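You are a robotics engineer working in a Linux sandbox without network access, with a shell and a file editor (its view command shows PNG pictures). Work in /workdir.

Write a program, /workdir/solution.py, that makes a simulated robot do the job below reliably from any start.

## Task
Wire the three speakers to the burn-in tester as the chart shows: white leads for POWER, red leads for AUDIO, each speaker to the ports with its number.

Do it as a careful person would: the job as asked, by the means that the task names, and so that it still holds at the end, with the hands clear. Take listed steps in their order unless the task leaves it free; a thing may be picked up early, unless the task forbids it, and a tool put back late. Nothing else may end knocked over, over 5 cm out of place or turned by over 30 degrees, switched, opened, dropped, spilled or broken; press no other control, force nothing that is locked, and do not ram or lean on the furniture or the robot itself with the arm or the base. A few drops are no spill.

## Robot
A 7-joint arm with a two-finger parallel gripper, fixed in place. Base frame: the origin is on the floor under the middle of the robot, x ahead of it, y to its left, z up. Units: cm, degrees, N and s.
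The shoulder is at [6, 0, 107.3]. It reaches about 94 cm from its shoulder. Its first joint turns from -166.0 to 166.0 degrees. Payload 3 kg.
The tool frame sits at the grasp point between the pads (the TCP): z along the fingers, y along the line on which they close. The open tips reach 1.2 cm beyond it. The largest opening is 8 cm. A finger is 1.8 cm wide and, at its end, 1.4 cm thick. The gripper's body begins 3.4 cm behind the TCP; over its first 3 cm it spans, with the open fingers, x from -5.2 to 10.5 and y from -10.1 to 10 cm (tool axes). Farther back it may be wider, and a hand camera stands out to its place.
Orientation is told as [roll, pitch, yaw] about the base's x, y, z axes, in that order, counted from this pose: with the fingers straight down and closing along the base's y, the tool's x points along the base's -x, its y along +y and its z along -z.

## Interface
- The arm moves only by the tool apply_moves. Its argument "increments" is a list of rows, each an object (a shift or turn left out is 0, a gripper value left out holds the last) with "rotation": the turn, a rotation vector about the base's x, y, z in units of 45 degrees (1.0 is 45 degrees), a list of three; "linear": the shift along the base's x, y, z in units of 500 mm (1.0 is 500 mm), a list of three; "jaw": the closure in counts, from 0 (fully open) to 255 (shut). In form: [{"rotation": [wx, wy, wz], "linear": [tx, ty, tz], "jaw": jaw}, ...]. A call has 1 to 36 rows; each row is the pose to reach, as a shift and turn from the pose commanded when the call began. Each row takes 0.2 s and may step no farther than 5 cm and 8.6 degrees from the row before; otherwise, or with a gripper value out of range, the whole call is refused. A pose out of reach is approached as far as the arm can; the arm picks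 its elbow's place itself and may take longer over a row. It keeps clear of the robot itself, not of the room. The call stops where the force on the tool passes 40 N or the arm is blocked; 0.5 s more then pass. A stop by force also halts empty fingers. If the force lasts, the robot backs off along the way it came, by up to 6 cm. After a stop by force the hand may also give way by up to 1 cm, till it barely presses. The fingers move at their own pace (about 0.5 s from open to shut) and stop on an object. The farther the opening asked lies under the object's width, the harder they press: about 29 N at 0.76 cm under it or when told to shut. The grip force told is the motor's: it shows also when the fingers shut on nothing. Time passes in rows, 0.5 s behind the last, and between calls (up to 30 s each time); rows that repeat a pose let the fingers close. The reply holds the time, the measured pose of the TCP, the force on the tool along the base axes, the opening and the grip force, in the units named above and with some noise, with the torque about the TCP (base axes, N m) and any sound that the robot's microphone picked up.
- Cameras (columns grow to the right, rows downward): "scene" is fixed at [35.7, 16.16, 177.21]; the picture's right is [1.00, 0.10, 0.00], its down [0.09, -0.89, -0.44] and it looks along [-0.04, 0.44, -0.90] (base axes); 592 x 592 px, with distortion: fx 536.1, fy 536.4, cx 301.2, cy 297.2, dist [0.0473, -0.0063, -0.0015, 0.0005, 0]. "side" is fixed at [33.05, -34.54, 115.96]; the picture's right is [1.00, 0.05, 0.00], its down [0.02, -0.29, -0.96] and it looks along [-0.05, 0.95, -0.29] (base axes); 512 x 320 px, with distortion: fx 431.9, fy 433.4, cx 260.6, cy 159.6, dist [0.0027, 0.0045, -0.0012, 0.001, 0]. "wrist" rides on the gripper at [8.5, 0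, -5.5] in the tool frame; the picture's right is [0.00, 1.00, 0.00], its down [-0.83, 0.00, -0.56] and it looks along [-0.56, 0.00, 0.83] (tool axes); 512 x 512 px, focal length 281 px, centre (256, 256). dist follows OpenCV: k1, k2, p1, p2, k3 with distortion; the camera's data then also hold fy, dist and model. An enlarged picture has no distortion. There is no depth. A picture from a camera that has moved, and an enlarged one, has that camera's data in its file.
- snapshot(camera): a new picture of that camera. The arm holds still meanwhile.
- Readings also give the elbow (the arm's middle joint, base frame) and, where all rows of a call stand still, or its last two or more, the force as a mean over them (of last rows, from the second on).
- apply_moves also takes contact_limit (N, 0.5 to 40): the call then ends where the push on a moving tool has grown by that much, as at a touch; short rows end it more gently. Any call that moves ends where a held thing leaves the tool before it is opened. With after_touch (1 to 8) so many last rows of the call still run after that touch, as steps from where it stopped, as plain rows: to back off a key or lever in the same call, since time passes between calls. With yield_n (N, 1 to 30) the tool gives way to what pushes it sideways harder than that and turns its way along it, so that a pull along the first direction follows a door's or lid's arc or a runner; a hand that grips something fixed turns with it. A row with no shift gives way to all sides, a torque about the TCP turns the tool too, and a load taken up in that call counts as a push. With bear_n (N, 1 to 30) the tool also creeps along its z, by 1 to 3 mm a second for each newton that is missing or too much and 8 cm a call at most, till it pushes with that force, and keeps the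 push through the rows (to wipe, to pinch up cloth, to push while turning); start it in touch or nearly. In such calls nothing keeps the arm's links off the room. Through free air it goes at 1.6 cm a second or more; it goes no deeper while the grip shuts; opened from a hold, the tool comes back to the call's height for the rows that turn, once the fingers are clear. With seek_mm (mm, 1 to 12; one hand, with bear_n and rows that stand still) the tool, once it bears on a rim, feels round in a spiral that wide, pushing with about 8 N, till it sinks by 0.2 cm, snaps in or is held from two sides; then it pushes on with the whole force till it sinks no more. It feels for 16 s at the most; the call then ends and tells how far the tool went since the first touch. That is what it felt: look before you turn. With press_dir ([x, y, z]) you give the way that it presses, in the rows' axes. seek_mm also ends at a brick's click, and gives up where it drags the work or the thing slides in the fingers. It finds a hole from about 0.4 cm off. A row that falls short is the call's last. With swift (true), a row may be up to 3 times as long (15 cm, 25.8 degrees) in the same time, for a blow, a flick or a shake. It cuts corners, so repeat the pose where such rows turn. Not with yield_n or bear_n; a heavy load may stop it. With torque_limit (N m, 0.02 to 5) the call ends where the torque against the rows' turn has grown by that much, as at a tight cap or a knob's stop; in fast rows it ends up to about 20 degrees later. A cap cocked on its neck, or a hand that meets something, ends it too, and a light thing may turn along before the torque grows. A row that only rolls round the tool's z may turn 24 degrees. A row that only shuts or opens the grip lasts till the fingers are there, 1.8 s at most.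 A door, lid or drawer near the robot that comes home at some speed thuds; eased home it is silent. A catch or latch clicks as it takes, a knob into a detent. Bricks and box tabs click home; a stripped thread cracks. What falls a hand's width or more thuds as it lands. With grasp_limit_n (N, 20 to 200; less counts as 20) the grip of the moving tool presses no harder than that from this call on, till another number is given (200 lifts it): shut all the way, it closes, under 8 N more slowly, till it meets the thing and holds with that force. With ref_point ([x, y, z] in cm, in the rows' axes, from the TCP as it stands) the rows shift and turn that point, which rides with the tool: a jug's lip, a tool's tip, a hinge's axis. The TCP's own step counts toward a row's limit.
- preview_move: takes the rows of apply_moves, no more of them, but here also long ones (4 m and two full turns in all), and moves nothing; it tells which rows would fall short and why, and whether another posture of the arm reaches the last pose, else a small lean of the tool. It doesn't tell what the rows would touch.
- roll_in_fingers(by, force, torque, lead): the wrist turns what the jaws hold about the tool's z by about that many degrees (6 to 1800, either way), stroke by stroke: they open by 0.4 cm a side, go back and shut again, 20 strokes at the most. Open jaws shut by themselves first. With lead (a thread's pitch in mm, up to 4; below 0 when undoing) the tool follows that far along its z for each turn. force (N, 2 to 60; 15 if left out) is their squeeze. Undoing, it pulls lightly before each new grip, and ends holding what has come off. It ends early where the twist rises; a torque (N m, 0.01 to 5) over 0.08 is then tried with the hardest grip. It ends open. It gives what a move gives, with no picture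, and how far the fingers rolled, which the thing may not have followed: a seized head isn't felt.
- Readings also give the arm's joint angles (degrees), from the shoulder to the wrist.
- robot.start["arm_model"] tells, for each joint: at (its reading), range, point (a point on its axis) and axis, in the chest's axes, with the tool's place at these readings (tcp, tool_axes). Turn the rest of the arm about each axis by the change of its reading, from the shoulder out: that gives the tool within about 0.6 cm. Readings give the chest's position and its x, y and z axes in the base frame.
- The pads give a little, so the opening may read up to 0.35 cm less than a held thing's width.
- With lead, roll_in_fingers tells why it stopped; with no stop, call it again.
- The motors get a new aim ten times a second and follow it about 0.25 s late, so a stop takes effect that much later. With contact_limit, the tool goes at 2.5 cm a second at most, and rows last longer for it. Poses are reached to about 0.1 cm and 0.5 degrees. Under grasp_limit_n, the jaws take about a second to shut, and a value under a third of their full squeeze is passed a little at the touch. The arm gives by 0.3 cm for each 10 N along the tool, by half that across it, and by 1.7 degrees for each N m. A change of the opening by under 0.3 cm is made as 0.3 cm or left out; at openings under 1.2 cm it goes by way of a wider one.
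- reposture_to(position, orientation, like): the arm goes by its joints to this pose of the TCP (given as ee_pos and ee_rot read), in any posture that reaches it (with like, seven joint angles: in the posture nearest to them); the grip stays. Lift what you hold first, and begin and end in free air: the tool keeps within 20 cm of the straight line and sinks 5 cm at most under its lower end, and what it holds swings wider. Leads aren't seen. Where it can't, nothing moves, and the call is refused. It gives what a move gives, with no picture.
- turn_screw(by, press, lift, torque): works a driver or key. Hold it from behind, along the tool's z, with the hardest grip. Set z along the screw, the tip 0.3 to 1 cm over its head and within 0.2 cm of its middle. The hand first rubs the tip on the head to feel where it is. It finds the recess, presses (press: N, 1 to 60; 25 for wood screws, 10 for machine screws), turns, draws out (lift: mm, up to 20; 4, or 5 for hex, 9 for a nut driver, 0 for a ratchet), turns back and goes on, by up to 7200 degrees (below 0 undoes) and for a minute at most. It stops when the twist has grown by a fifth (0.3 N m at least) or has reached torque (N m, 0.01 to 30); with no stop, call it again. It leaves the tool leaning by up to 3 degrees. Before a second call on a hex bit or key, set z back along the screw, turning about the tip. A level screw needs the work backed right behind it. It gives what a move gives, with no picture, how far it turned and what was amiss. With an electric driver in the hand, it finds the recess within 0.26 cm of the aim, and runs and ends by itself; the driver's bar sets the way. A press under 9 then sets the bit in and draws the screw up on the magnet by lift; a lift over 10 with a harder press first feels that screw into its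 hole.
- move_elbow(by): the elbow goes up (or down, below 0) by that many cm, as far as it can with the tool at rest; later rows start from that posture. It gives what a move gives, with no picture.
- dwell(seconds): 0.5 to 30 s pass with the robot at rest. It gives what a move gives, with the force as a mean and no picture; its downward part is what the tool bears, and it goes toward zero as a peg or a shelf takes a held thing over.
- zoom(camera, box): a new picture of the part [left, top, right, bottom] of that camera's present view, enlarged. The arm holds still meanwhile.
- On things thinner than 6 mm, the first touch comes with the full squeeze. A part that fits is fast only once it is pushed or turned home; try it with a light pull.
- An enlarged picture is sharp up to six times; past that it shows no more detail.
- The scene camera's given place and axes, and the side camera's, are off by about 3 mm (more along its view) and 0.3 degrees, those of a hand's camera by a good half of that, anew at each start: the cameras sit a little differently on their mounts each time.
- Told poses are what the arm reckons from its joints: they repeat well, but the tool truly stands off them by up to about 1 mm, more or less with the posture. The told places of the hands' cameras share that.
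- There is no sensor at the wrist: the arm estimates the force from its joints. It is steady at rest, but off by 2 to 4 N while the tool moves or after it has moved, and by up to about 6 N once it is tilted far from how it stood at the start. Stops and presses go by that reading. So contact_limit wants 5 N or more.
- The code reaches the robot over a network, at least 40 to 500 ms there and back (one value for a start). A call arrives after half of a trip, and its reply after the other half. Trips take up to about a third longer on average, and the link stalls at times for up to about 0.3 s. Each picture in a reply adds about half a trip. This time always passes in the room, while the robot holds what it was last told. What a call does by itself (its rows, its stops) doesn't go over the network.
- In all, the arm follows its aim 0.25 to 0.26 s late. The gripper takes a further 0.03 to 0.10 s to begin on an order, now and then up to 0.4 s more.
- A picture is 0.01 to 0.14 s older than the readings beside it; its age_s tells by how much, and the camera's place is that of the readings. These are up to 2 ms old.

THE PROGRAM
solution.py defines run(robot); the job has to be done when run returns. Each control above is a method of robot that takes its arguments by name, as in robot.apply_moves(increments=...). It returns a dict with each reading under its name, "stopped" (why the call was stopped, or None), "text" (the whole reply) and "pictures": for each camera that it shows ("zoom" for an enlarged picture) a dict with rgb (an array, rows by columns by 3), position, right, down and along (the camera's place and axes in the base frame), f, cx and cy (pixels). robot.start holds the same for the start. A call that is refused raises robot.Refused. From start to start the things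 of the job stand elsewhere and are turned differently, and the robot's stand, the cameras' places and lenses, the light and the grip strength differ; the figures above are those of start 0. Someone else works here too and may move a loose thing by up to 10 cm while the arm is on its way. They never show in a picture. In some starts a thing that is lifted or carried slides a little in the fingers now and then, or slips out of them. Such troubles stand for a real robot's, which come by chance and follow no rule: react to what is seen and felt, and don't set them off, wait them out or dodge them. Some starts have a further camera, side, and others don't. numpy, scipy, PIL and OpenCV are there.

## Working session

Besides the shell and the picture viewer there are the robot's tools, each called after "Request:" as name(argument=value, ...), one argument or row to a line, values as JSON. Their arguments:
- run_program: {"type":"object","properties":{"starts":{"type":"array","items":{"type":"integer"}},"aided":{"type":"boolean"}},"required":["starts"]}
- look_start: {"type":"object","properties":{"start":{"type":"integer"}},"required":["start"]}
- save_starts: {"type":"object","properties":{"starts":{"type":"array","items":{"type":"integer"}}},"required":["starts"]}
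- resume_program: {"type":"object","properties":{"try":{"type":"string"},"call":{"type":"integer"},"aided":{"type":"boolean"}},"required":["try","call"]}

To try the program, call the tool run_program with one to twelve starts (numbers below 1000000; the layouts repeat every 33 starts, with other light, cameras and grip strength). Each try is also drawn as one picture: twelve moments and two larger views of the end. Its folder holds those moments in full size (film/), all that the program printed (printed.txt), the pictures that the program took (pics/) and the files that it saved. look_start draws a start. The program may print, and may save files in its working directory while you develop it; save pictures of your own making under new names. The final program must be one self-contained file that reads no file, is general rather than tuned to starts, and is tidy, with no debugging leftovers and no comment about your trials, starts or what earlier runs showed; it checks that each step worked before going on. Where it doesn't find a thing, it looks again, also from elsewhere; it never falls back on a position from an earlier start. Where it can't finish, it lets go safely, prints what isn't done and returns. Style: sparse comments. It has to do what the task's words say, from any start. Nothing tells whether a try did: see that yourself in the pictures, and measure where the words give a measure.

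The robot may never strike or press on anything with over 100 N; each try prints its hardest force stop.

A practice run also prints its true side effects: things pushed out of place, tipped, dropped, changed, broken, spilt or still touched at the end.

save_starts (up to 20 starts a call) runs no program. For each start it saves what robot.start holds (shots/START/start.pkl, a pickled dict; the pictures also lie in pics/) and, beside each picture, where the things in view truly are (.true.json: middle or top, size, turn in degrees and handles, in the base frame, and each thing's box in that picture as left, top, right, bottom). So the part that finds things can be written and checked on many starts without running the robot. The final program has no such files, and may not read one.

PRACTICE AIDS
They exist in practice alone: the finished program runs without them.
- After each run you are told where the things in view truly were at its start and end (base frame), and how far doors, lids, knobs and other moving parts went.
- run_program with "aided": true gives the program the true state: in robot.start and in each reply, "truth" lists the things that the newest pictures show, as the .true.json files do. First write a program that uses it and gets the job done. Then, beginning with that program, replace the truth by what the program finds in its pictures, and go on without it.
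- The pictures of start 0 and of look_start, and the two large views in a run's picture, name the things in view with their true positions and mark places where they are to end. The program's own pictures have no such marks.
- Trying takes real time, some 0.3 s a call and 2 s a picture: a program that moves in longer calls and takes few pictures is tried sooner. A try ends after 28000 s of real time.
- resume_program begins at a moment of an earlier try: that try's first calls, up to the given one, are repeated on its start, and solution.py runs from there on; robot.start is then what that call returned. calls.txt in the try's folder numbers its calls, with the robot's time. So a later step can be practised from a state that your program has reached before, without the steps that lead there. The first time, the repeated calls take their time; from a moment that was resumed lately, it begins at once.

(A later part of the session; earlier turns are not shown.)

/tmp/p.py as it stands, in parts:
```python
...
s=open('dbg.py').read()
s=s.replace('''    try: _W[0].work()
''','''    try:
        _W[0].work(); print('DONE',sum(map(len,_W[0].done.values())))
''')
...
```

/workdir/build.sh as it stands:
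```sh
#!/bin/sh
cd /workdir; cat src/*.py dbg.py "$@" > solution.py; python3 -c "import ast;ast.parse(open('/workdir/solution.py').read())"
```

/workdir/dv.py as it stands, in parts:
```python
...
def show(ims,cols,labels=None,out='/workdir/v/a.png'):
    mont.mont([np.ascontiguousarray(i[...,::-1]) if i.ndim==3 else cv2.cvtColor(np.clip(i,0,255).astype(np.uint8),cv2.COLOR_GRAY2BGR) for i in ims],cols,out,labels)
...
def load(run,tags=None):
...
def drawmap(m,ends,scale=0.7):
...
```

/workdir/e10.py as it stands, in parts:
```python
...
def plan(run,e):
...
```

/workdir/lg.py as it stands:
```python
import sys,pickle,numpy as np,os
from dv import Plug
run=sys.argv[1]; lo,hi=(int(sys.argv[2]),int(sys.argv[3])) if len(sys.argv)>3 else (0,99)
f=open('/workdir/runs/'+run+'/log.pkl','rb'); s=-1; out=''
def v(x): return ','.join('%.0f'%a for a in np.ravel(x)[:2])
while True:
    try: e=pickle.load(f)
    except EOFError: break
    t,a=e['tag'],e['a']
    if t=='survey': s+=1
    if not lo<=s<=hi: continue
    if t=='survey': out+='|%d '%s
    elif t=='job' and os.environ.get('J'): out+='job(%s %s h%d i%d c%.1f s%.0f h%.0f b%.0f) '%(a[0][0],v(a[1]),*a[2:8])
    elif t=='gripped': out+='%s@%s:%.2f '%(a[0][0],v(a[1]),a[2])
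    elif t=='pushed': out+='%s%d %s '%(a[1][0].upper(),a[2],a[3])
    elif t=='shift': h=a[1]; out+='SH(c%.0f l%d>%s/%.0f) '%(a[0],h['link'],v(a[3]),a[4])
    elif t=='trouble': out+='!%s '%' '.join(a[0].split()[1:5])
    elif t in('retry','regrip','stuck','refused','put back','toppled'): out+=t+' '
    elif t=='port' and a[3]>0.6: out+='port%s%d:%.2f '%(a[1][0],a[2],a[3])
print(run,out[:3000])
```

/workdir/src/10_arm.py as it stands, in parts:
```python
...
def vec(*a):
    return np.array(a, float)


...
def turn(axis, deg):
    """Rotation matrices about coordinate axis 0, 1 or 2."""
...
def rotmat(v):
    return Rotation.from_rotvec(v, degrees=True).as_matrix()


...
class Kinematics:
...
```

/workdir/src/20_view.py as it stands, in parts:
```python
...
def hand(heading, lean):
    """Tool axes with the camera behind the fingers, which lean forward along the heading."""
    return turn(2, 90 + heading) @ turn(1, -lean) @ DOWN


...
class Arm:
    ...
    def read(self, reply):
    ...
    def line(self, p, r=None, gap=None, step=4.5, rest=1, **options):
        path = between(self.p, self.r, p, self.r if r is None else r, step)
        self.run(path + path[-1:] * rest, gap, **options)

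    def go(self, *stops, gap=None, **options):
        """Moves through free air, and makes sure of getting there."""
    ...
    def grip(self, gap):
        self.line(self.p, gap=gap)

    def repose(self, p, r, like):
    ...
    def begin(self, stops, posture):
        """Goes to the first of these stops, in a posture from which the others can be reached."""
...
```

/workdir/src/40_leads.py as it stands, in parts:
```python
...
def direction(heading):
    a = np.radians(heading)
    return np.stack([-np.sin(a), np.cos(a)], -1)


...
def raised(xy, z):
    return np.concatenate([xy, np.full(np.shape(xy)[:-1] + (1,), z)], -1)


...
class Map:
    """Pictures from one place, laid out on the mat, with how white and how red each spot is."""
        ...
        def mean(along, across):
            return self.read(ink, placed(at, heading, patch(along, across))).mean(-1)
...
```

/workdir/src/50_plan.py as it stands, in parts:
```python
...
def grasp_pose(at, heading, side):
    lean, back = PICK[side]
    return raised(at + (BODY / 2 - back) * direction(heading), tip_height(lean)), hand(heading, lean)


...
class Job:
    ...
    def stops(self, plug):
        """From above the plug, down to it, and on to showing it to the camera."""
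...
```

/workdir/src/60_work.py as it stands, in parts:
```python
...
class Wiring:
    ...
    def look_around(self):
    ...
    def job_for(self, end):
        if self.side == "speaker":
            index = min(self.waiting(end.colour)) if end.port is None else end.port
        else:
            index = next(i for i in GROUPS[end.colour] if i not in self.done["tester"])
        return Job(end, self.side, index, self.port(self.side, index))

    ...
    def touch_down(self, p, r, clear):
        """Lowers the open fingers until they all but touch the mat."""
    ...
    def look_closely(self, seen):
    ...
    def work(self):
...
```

View /workdir/v/a.png

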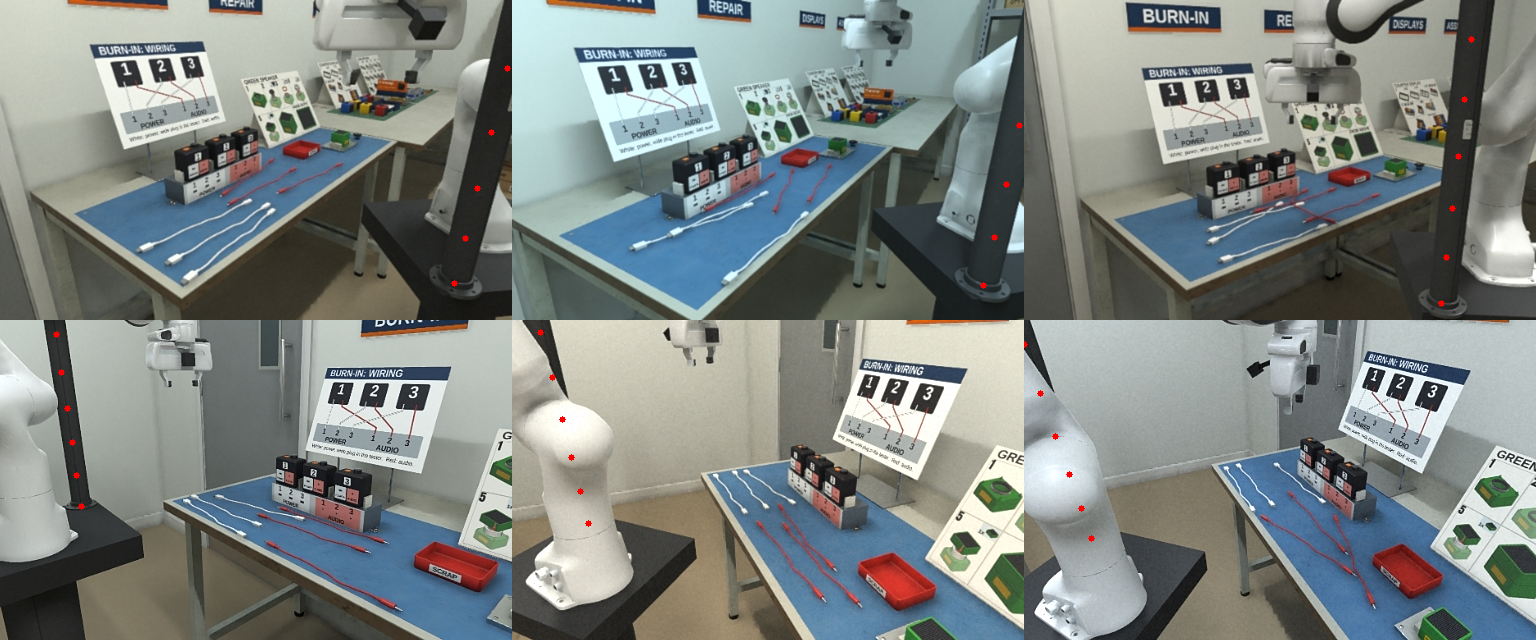

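```bash
cd /workdir; grep -h refused runs/017_start*/log.txt | head -12; cat > x1.py <<'E'

def run(robot):
    w=_W[0]=Wiring(robot); arm=w.arm
    arm.read(robot.move_elbow(by=20)); print(arm.q,arm.reply['elbow'],arm.reply['text'][-150:],arm.force)
    print(arm.repose(vec(18.29,45.42,111.07),hand(-45,0),vec(93.77,-15.68,-17.49,129.02,-5.1,66.05,34.)),arm.q)
E
./build.sh x1.py
```

```text
0 t0 refused [ 64.  -34.3  48.6 130.7  25.9  75.2  99.9] [ 93.77 -15.68 -17.49 129.02  -5.1   66.05  34.  ]
1 t0 refused [ 64.  -34.3  48.6 130.7  25.9  75.2  99.9] [ 78.89 -24.99  15.55 129.86  10.4   70.63  66.95]
2 t0 refused [ 64.  -34.3  48.6 130.7  25.9  75.2  99.9] [ 72.93 -28.71  28.77 130.2   16.6   72.46  80.13]
3 t0 refused [ 64.  -34.3  48.6 130.7  25.9  75.2  99.9] [ 84.84 -21.26   2.34 129.52   4.2   68.8   53.77]
296 t558 refused [ 71.9  -9.3  -5.4 105.1   3.5  95.1  21.8] [-16.04 -36.35  61.98 147.89  14.84  51.48  79.  ]
297 t561 refused [ 27.9 -22.9  28.2 126.6   9.4  73.2  50.2] [-16.04 -36.35  61.98 147.89  14.84  51.48  79.  ]
298 t562 refused [ 14.6 -26.8  38.4 132.8  10.9  67.   58.9] [-16.04 -36.35  61.98 147.89  14.84  51.48  79.  ]
299 t564 refused [ -5.7 -33.7  53.  142.   12.7  58.4  73.1] [-16.04 -36.35  61.98 147.89  14.84  51.48  79.  ]
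300 t565 refused [-11.4 -32.5  57.5 148.3   9.   50.4  83.5] [-16.04 -36.35  61.98 147.89  14.84  51.48  79.  ]
```

Request:
run_program(
  starts=[15],
)

```text
start 15: the program ran to its end; ended at 1 s after 2 calls; force stops 0; side effects: none; picture: runs/021_start15/film.png
truly, at the start (base frame, cm): white power lead middle [2.0, 57.7, 74.2]; wide white plug middle [-9.7, 67.3, 74.4], turned 51.0 degrees; slim white plug middle [13.6, 48.1, 74.4], turned -129.0 degrees; red audio lead middle [30.8, 47.3, 74.2]; red plug middle [19.9, 58.2, 74.5], turned 45.0 degrees; red plug middle [41.6, 36.4, 74.5], turned -135.0 degrees; white power lead middle [6.5, 60.0, 74.2]; wide white plug middle [-3.9, 71.0, 74.4], turned 44.0 degrees; slim white plug middle [16.9, 49.1, 74.4], turned -136.0 degrees; red audio lead middle [34.8, 31.2, 74.2]; red plug middle [25.3, 43.3, 74.5], turned 38.0 degrees; red plug middle [44.3, 19.1, 74.5], turned -142.0 degrees; white power lead middle [10.4, 65.8, 74.2]; wide white plug middle [1.0, 77.6, 74.4], turned 38.0 degrees; slim white plug middle [19.7, 54.0, 74.4], turned -142.0 degrees; red audio lead middle [38.3, 51.3, 74.2]
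truly, at the end (base frame, cm): white power lead middle [2.0, 57.7, 74.2]; wide white plug middle [-9.7, 67.3, 74.4], turned 51.0 degrees; slim white plug middle [13.6, 48.1, 74.4], turned -129.0 degrees; red audio lead middle [30.8, 47.3, 74.2]; red plug middle [19.9, 58.2, 74.5], turned 45.0 degrees; red plug middle [41.6, 36.4, 74.5], turned -135.0 degrees; white power lead middle [6.5, 60.0, 74.2]; wide white plug middle [-3.9, 71.0, 74.4], turned 44.0 degrees; slim white plug middle [16.9, 49.1, 74.4], turned -136.0 degrees; red audio lead middle [34.8, 31.2, 74.2]; red plug middle [25.3, 43.3, 74.5], turned 38.0 degrees; red plug middle [44.3, 19.1, 74.5], turned -142.0 degrees; white power lead middle [10.4, 65.8, 74.2]; wide white plug middle [1.0, 77.6, 74.4], turned 38.0 degrees; slim white plug middle [19.7, 54.0, 74.4], turned -142.0 degrees; red audio lead middle [38.3, 51.3, 74.2]
[ 64.  -34.3  48.6 130.7  25.9  75.2  99.9] [-5.4, -9.31, 136.5] of reach, approached as far as the arm can: row 1
chest position: [-0.01, -0.0, 107.3]
chest axes: [[1.0, 0.0, 0.0], [0.0, 1.0, 0.0], [0.0, 0.0, 1.0]] [ 0.  -0.1  0. ]
False [ 64.  -34.3  48.6 130.7  25.9  75.2  99.9]
```

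```bash
cd /workdir; cat > x1.py <<'E'

def run(robot):
    w=_W[0]=Wiring(robot); arm=w.arm
    goal=(vec(18.29,45.42,111.07),hand(-45,0)); like=vec(93.77,-15.68,-17.49,129.02,-5.1,66.05,34.)
    if robot.start['pictures']['wrist']['rgb'].mean()==pickle.loads(REF):
        arm.line(arm.p+vec(14,5,0),yield_n=15,step=2); print('yield',arm.p,arm.q,arm.reply['elbow'],arm.stopped)
    else:
        pose=(arm.p+vec(14,3,0),rotmat(22*Y)@arm.r)
        arm.run([pose]*2,swift=True); print('swift',arm.p,arm.q,arm.reply['elbow'],arm.stopped)
    print(arm.repose(*goal,like),arm.q)
E
python3 - <<'E'
import pickle
print("REF=%r"%pickle.dumps(float(pickle.load(open('/workdir/shots/15/start.pkl','rb'))['pictures']['wrist']['rgb'].mean())),file=open('/workdir/x1.py','a'))
E
sed -i "s/\.mean()==pickle.loads(REF)/.mean().__sub__(pickle.loads(REF)).__abs__()<0.3/" x1.py; ./build.sh x1.py
```

```text
(no output)
```

Request:
run_program(
  starts=[15,48],
)

```text
start 15: the program ran to its end; ended at 2 s after 2 calls; force stops 0; side effects: none; picture: runs/022_start15/film.png
truly, at the start (base frame, cm): white power lead middle [2.0, 57.7, 74.2]; wide white plug middle [-9.7, 67.3, 74.4], turned 51.0 degrees; slim white plug middle [13.6, 48.1, 74.4], turned -129.0 degrees; red audio lead middle [30.8, 47.3, 74.2]; red plug middle [19.9, 58.2, 74.5], turned 45.0 degrees; red plug middle [41.6, 36.4, 74.5], turned -135.0 degrees; white power lead middle [6.5, 60.0, 74.2]; wide white plug middle [-3.9, 71.0, 74.4], turned 44.0 degrees; slim white plug middle [16.9, 49.1, 74.4], turned -136.0 degrees; red audio lead middle [34.8, 31.2, 74.2]; red plug middle [25.3, 43.3, 74.5], turned 38.0 degrees; red plug middle [44.3, 19.1, 74.5], turned -142.0 degrees; white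 power lead middle [10.4, 65.8, 74.2]; wide white plug middle [1.0, 77.6, 74.4], turned 38.0 degrees; slim white plug middle [19.7, 54.0, 74.4], turned -142.0 degrees; red audio lead middle [38.3, 51.3, 74.2]
truly, at the end (base frame, cm): white power lead middle [2.0, 57.7, 74.2]; wide white plug middle [-9.7, 67.3, 74.4], turned 51.0 degrees; slim white plug middle [13.6, 48.1, 74.4], turned -129.0 degrees; red audio lead middle [30.8, 47.3, 74.2]; red plug middle [19.9, 58.2, 74.5], turned 45.0 degrees; red plug middle [41.6, 36.4, 74.5], turned -135.0 degrees; white power lead middle [6.5, 60.0, 74.2]; wide white plug middle [-3.9, 71.0, 74.4], turned 44.0 degrees; slim white plug middle [16.9, 49.1, 74.4], turned -136.0 degrees; red audio lead middle [34.8, 31.2, 74.2]; red plug middle [25.3, 43.3, 74.5], turned 38.0 degrees; red plug middle [44.3, 19.1, 74.5], turned -142.0 degrees; white power lead middle [10.4, 65.8, 74.2]; wide white plug middle [1.0, 77.6, 74.4], turned 38.0 degrees; slim white plug middle [19.7, 54.0, 74.4], turned -142.0 degrees; red audio lead middle [38.3, 51.3, 74.2]
yield [-14.41  38.2  113.2 ] [ 51.2 -42.4  53.6 130.7  33.5  79.8  89.3] [-10.29, -9.58, 133.91] None
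False [ 51.2 -42.4  53.6 130.7  33.5  79.8  89.3]

start 48: the program ran to its end; ended at 4 s after 2 calls; force stops 0; side effects: none; picture: runs/022_start48/film.png
truly, at the start (base frame, cm): white power lead middle [2.0, 57.7, 74.2]; wide white plug middle [-9.7, 67.3, 74.4], turned 51.0 degrees; slim white plug middle [13.6, 48.1, 74.4], turned -129.0 degrees; red audio lead middle [30.8, 47.3, 74.2]; red plug middle [19.9, 58.2, 74.5], turned 45.0 degrees; red plug middle [41.6, 36.4, 74.5], turned -135.0 degrees; white power lead middle [6.5, 60.0, 74.2]; wide white plug middle [-3.9, 71.0, 74.4], turned 44.0 degrees; slim white plug middle [16.9, 49.1, 74.4], turned -136.0 degrees; red audio lead middle [34.8, 31.2, 74.2]; red plug middle [25.3, 43.3, 74.5], turned 38.0 degrees; red plug middle [44.3, 19.1, 74.5], turned -142.0 degrees; white power lead middle [10.4, 65.8, 74.2]; wide white plug middle [1.0, 77.6, 74.4], turned 38.0 degrees; slim white plug middle [19.7, 54.0, 74.4], turned -142.0 degrees; red audio lead middle [38.3, 51.3, 74.2]
truly, at the end (base frame, cm): white power lead middle [2.0, 57.7, 74.2]; wide white plug middle [-9.7, 67.3, 74.4], turned 51.0 degrees; slim white plug middle [13.6, 48.1, 74.4], turned -129.0 degrees; red audio lead middle [30.8, 47.3, 74.2]; red plug middle [19.9, 58.2, 74.5], turned 45.0 degrees; red plug middle [41.6, 36.4, 74.5], turned -135.0 degrees; white power lead middle [6.5, 60.0, 74.2]; wide white plug middle [-3.9, 71.0, 74.4], turned 44.0 degrees; slim white plug middle [16.9, 49.1, 74.4], turned -136.0 degrees; red audio lead middle [34.8, 31.2, 74.2]; red plug middle [25.3, 43.3, 74.5], turned 38.0 degrees; red plug middle [44.3, 19.1, 74.5], turned -142.0 degrees; white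 power lead middle [10.4, 65.8, 74.2]; wide white plug middle [1.0, 77.6, 74.4], turned 38.0 degrees; slim white plug middle [19.7, 54.0, 74.4], turned -142.0 degrees; red audio lead middle [38.3, 51.3, 74.2]
swift [  4.94  47.   108.28] [ 73.  -12.5  10.2 131.3  26.2  66.4  71. ] [4.9, 1.48, 139.9] None
True [ 92.  -15.6 -15.7 129.2  -4.5  65.9  33.5]
```

```bash
cd /workdir; cat > x1.py <<'E'

def run(robot):
    w=_W[0]=Wiring(robot); arm=w.arm
    goal=(vec(18.29,45.42,111.07),hand(-45,0)); like=vec(93.77,-15.68,-17.49,129.02,-5.1,66.05,34.)
    pose=(arm.p+vec(14,3,0),rotmat(22*Y)@arm.r)
    arm.run([pose]*2,swift=True); print('swift',arm.p,arm.q,arm.reply['elbow'],arm.stopped,arm.reply['time_s'])
    print(arm.repose(*goal,like),arm.q)
E
./build.sh x1.py
```

```text
(no output)
```

Request:
run_program(
  starts=[15],
)

```text
start 15: the program ran to its end; ended at 2 s after 2 calls; force stops 0; side effects: none; picture: runs/023_start15/film.png
truly, at the start (base frame, cm): white power lead middle [2.0, 57.7, 74.2]; wide white plug middle [-9.7, 67.3, 74.4], turned 51.0 degrees; slim white plug middle [13.6, 48.1, 74.4], turned -129.0 degrees; red audio lead middle [30.8, 47.3, 74.2]; red plug middle [19.9, 58.2, 74.5], turned 45.0 degrees; red plug middle [41.6, 36.4, 74.5], turned -135.0 degrees; white power lead middle [6.5, 60.0, 74.2]; wide white plug middle [-3.9, 71.0, 74.4], turned 44.0 degrees; slim white plug middle [16.9, 49.1, 74.4], turned -136.0 degrees; red audio lead middle [34.8, 31.2, 74.2]; red plug middle [25.3, 43.3, 74.5], turned 38.0 degrees; red plug middle [44.3, 19.1, 74.5], turned -142.0 degrees; white power lead middle [10.4, 65.8, 74.2]; wide white plug middle [1.0, 77.6, 74.4], turned 38.0 degrees; slim white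 plug middle [19.7, 54.0, 74.4], turned -142.0 degrees; red audio lead middle [38.3, 51.3, 74.2]
truly, at the end (base frame, cm): white power lead middle [2.0, 57.7, 74.2]; wide white plug middle [-9.7, 67.3, 74.4], turned 51.0 degrees; slim white plug middle [13.6, 48.1, 74.4], turned -129.0 degrees; red audio lead middle [30.8, 47.3, 74.2]; red plug middle [19.9, 58.2, 74.5], turned 45.0 degrees; red plug middle [41.6, 36.4, 74.5], turned -135.0 degrees; white power lead middle [6.5, 60.0, 74.2]; wide white plug middle [-3.9, 71.0, 74.4], turned 44.0 degrees; slim white plug middle [16.9, 49.1, 74.4], turned -136.0 degrees; red audio lead middle [34.8, 31.2, 74.2]; red plug middle [25.3, 43.3, 74.5], turned 38.0 degrees; red plug middle [44.3, 19.1, 74.5], turned -142.0 degrees; white power lead middle [10.4, 65.8, 74.2]; wide white plug middle [1.0, 77.6, 74.4], turned 38.0 degrees; slim white plug middle [19.7, 54.0, 74.4], turned -142.0 degrees; red audio lead middle [38.3, 51.3, 74.2]
swift [-11.45  38.52 113.09] [ 22.5 -72.6  55.5 131.   62.  106.5  63.8] [-23.19, -4.71, 121.21] None 2.0
False [ 22.5 -72.6  55.5 131.   62.  106.5  63.8]
```

```bash
cd /workdir; python3 - <<'E'
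from dv import *
st=pickle.load(open('shots/15/start.pkl','rb')); K=Kinematics(st)
def pts(q):
    r,p=np.eye(3),K.shoulder.copy(); out=[]
    for i,l in enumerate((0*X,0*X,K.UPPER,K.FORE,0*X,K.HAND,0*X)):
        r=r@turn(2-i%2,q[i])
        if i==3: out.append(p.copy()); out.append(p+r@vec(-8.25,0,0))
        if i==5: out.append(p.copy()); out.append(p+r@vec(-8.8,0,0))
        p=p+r@l
    return out+[p]
for n,q in dict(A=[64,-34.3,48.6,130.7,25.9,75.2,99.9],B=[11.6,-67.7,66.2,113.3,59.5,101.1,70.2],C=[11.7,-85,54.9,129.2,62.2,112.9,42.6],Y=[51.2,-42.4,53.6,130.7,33.5,79.8,89.3],S=[22.5,-72.6,55.5,131.,62.,106.5,63.8],D=[45.3,-51,58.3,128.7,41.5,85.7,86.8],s20=[-16.04,-36.35,61.98,147.89,14.84,51.48,79.]).items():
    print(n,*[x.round(0) for x in pts(vec(*q))])
print(st['arm_model'].keys())
E
```

```text
A [ -5.  -9. 136.] [ -9.  -8. 144.] [-16.  29. 134.] [-17.  37. 134.] [-17.  37. 113.]
B [-23.   2. 122.] [-30.   3. 126.] [-17.  39. 134.] [-14.  47. 134.] [-14.  47. 113.]
C [-26.   0. 115.] [-33.   3. 118.] [-12.  32. 133.] [ -7.  40. 133.] [ -7.  40. 113.]
Y [-10. -10. 134.] [-15.  -8. 141.] [-14.  29. 134.] [-14.  38. 134.] [-14.  38. 113.]
S [-23.  -5. 121.] [-30.  -3. 126.] [-12.  31. 134.] [ -8.  39. 133.] [-11.  38. 113.]
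D [-14. -11. 131.] [-20. -10. 137.] [-18.  28. 134.] [-17.  37. 134.] [-17.  37. 113.]
s20 [ -7.  11. 135.] [ -5.  17. 141.] [ 26.  27. 120.] [ 33.  32. 121.] [ 38.  27. 101.]
dict_keys(['at', 'range', 'point', 'axis', 'slides', 'tcp', 'tool_axes'])
```

```bash
cd /workdir; python3 - <<'E'
from dv import *
L=load('017_start22',['close','held','survey']); ims=[];lab=[];s=-1
for e in L:
    if e['tag']=='survey':
        s+=1
        if s in (9,10,12): 
            m=drawmap(Map(e['a'][2],(-42,50),(-29,10),0.08,e['mat_edge']),e['a'][1],1.0); ims.append(cv2.resize(m[:,100:850],(360,360))); lab.append('S%d'%s)
    elif s in (12,14,20,21,22,25,45,46):
        ims.append(cv2.resize(e['a'][0].rgb[96:416,96:416] if e['tag']=='close' else e['a'][0].rgb,(360,360))); lab.append('%d %s'%(s,e['tag']))
show(ims,4,lab)
E
```

```text
(no output)
```

View /workdir/v/a.png

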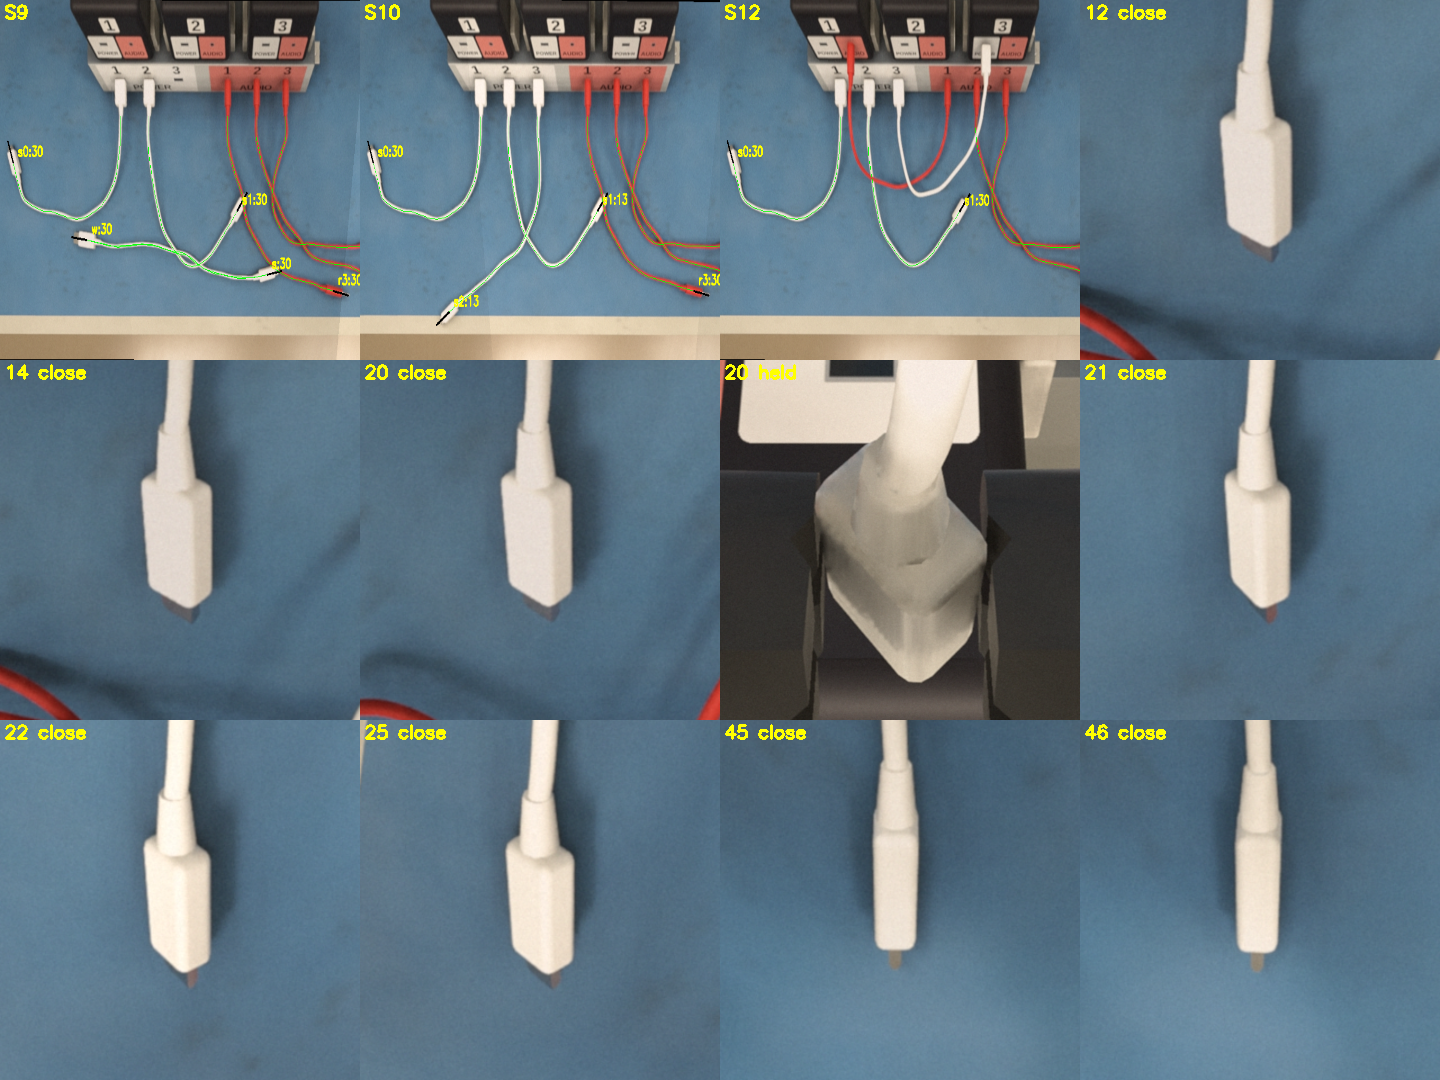

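```bash
cd /workdir; cat > mkres.py <<'E'
# usage: mkres.py RUN survey_index  -> writes res.py (state literals), prints the call to resume at
import sys,re
from dv import *
run,i=sys.argv[1],int(sys.argv[2]); L=load(run,['survey','calibrated']); cal=L[0]; e=L[1+i]
st=pickle.load(open('shots/%d/start.pkl'%(int(run.split('start')[1])%33),'rb'))
t=[float(re.match(r'\d+ t(\d+)',l).group(1)) for l in open('runs/%s/log.txt'%run) if l.startswith('%d t'%e['n']) and ' survey' in l][0]
calls=[l.split() for l in open('runs/%s/calls.txt'%run)]
c=[x for x in calls if float(x[1])<=t+0.5 and x[3]=='reposture_to'][-1]; print('resume at',c,'t',t)
S=dict(origin=e['origin'].tolist(),axes=e['axes'].tolist(),done={k:sorted(v) for k,v in e['done'].items()},mat=e['mat_edge'].tolist(),shift=cal['a'][0].tolist(),
       model={k:np.array(v).tolist() for k,v in st['arm_model'].items() if k in('point','range')})
open('res.py','w').write('''
S=%r
class Fake:
    def __init__(s,robot): s.r=robot; s.start=dict(robot.start,arm_model=S['model'],pictures=robot.snapshot(camera='wrist')['pictures'])
    def __getattr__(s,k): return getattr(s.r,k)
def resumed(robot):
    w=_W[0]=Wiring(Fake(robot)); a=w.arm; a.origin,a.axes,a.mount_shift=np.array(S['origin']),np.array(S['axes']),np.array(S['shift']); a.read(a.reply)
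    w.done={k:set(v) for k,v in S['done'].items()}; w.mat_edge=np.array(S['mat']); w.find_tester=w.calibrate=lambda:None
    return w
def run(robot):
    w=resumed(robot); w.ROUNDS=globals().get('NR',20)
    try: w.work(); print('DONE',sum(map(len,w.done.values())))
    except Exception:
        import traceback; print(traceback.format_exc()[-600:])
'''%S)
E
python3 mkres.py 017_start22 22; python3 -c "
import json;d=json.load(open('/workdir/shots/22/pics/000_scene.true.json')) if __import__('os').path.exists('/workdir/shots/22/pics/000_scene.true.json') else None
print([x for x in (d if isinstance(d,list) else d.get('things',d)) if 'slim' in str(x)][:1])"; head -3 runs/017_start22/calls.txt
```

```text
resume at ['564', '852.5', 's', 'reposture_to'] t 852.0
[{'name': 'slim white plug', 'centre': [34.2, 45.4, 74.4], 'size': [1.2, 0.8, 4.2], 'yaw': -138.0, 'tilt': 90, 'foot_top_z': [74.0, 74.8], 'box': [311, 346, 331, 354]}]
1 2.4 s reposture_to
2 2.7 s snapshot
3 4.9 s reposture_to
```

```bash
cd /workdir; cat > x1.py <<'E'

def run(robot):
    w=resumed(robot); arm=w.arm
    for roll,z,back in ((80,12,1),(-80,12,1),(45,5.5,0),(45,5.5,0),(-45,5.5,0),(-45,5.5,0),(0,0,0)):
        w.look_around(); end=[e for e in w.ends if e.plug][0]; job=w.job_for(end); print(roll,end.plug.at,round(end.plug.heading),end=' ')
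        job.plan(arm,w.room,end.plug); stops=job.stops(end.plug); arm.begin(stops,job.posture); arm.go(stops[1],gap=2.6)
        plug=w.look_closely(end.plug); p,_=grasp_pose(plug.at,plug.heading,'speaker'); r=hand(plug.heading,0); p[2]=1.2
        w.touch_down(p,r,0.4); arm.grip(0); print(arm.width)
        if not roll: break
        d=raised(direction(plug.heading),0); up=raised(p[:2],z)
        try:
            arm.go((up,r),(up,rotmat(roll*d)@r))
            if back: arm.go((up,r),(p+0.2*Z,r))
        except Trouble as t: print(t)
        arm.grip(3); arm.go((raised(p[:2],14),arm.r)); arm.go((raised(p[:2],22),r))
E
./build.sh res.py x1.py
```

```text
(no output)
```

Request:
resume_program(
  try="017_start22",
  call=564,
)

```text
start 22: the program crashed; ended at 933 s after 47 calls; force stops 0; side effects: none; picture: runs/024_start22/film.png
truly, at the start (base frame, cm): white power lead middle [24.1, 56.5, 74.2]; wide white plug middle [13.9, 67.6, 74.4], turned 42.0 degrees; slim white plug middle [34.2, 45.4, 74.4], turned -138.0 degrees; red audio lead middle [62.0, 33.7, 74.5]; red plug middle [60.0, 48.9, 74.5], turned -179.0 degrees; red plug middle [67.1, 19.3, 74.5], turned 28.0 degrees; white power lead middle [29.0, 66.8, 74.4]; wide white plug middle [23.2, 80.7, 74.4], turned 24.0 degrees; slim white plug middle [35.1, 53.1, 74.4], turned -152.0 degrees; red audio lead middle [50.7, 38.2, 74.3]; red plug middle [41.3, 50.4, 74.5], turned 35.0 degrees; red plug middle [60.5, 26.3, 74.5], turned -140.0 degrees; white power lead middle [28.9, 67.5, 74.2]; wide white plug middle [18.3, 78.2, 74.4], turned 35.0 degrees; slim white plug middle [39.3, 56.8, 74.4], turned -148.0 degrees; red audio lead middle [54.1, 53.2, 74.7]
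truly, at the end (base frame, cm): white power lead middle [34.7, 55.6, 75.6]; wide white plug middle [42.7, 67.5, 77.0], turned -45.0 degrees; slim white plug middle [35.6, 42.8, 74.7], turned -137.0 degrees; red audio lead middle [41.0, 59.7, 78.7]; red plug middle [42.4, 68.3, 83.8], turned -45.0 degrees; red plug middle [51.7, 58.9, 77.0], turned -45.0 degrees; white power lead middle [34.1, 64.7, 79.1]; wide white plug middle [39.6, 70.8, 76.9], turned -43.0 degrees; slim white plug middle [39.5, 70.8, 83.8], turned -45.0 degrees; red audio lead middle [45.9, 54.1, 79.2]; red plug middle [55.0, 55.7, 77.0], turned -45.0 degrees; red plug middle [50.3, 60.4, 83.8], turned -44.0 degrees; white power lead middle [45.2, 55.0, 79.3]; wide white plug middle [46.1, 64.3, 77.0], turned -45.0 degrees; slim white plug middle [55.3, 54.8, 83.8], turned -43.0 degrees; red audio lead middle [52.5, 47.0, 78.8]
80 [  4.24 -19.49] -64 0.72
-80 [  4.42 -19.74] -66 0.72
the arm did not get where it was sent
45 [  5.1  -24.96] -103 0.75
Traceback (most recent call last):
  File "solution.py", line 1478, in run
    arm.grip(3); arm.go((raised(p[:2],14),arm.r)); arm.go((raised(p[:2],22),r))
                                                   ~~~~~~^^^^^^^^^^^^^^^^^^^^^^
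  File "solution.py", line 232, in go
    raise Trouble("the arm did not get where it was sent")
<run_path>.Trouble: the arm did not get where it was sent
```

```bash
cd /workdir; ls; wc -l src/*.py dbg.py; cat build.sh; cat lg.sh
```

```text
base.py
build.sh
cross.pkl
dbg.py
dev.py
dv.py
e1.py
e10.py
e11.py
e12.py
e13.py
e14.py
e15.py
e16.py
e2.py
e3.py
e4.py
e5.py
e6.py
e7.py
e8.py
e9.py
ed.py
exp.py
frames.pkl
keep_015.py
kin.py
lay.py
lg.py
lg.sh
m1.py
m2.py
m3.py
m4.py
mkres.py
mont.py
ov.py
pf.sh
pics
pp.py
pq.py
res.py
runs
shots
solution.py
src
start0
sv.py
sv2.py
t1.py
t2.py
t3.py
t4.py
t5.py
v
w32.pkl
x1.py
  118 src/10_arm.py
  203 src/20_view.py
   65 src/30_tester.py
  319 src/40_leads.py
  302 src/50_plan.py
  411 src/60_work.py
   31 dbg.py
 1449 total
#!/bin/sh
cd /workdir; cat src/*.py dbg.py "$@" > solution.py; python3 -c "import ast;ast.parse(open('/workdir/solution.py').read())"
#!/bin/sh
python3 /workdir/lg.py "$@"
```

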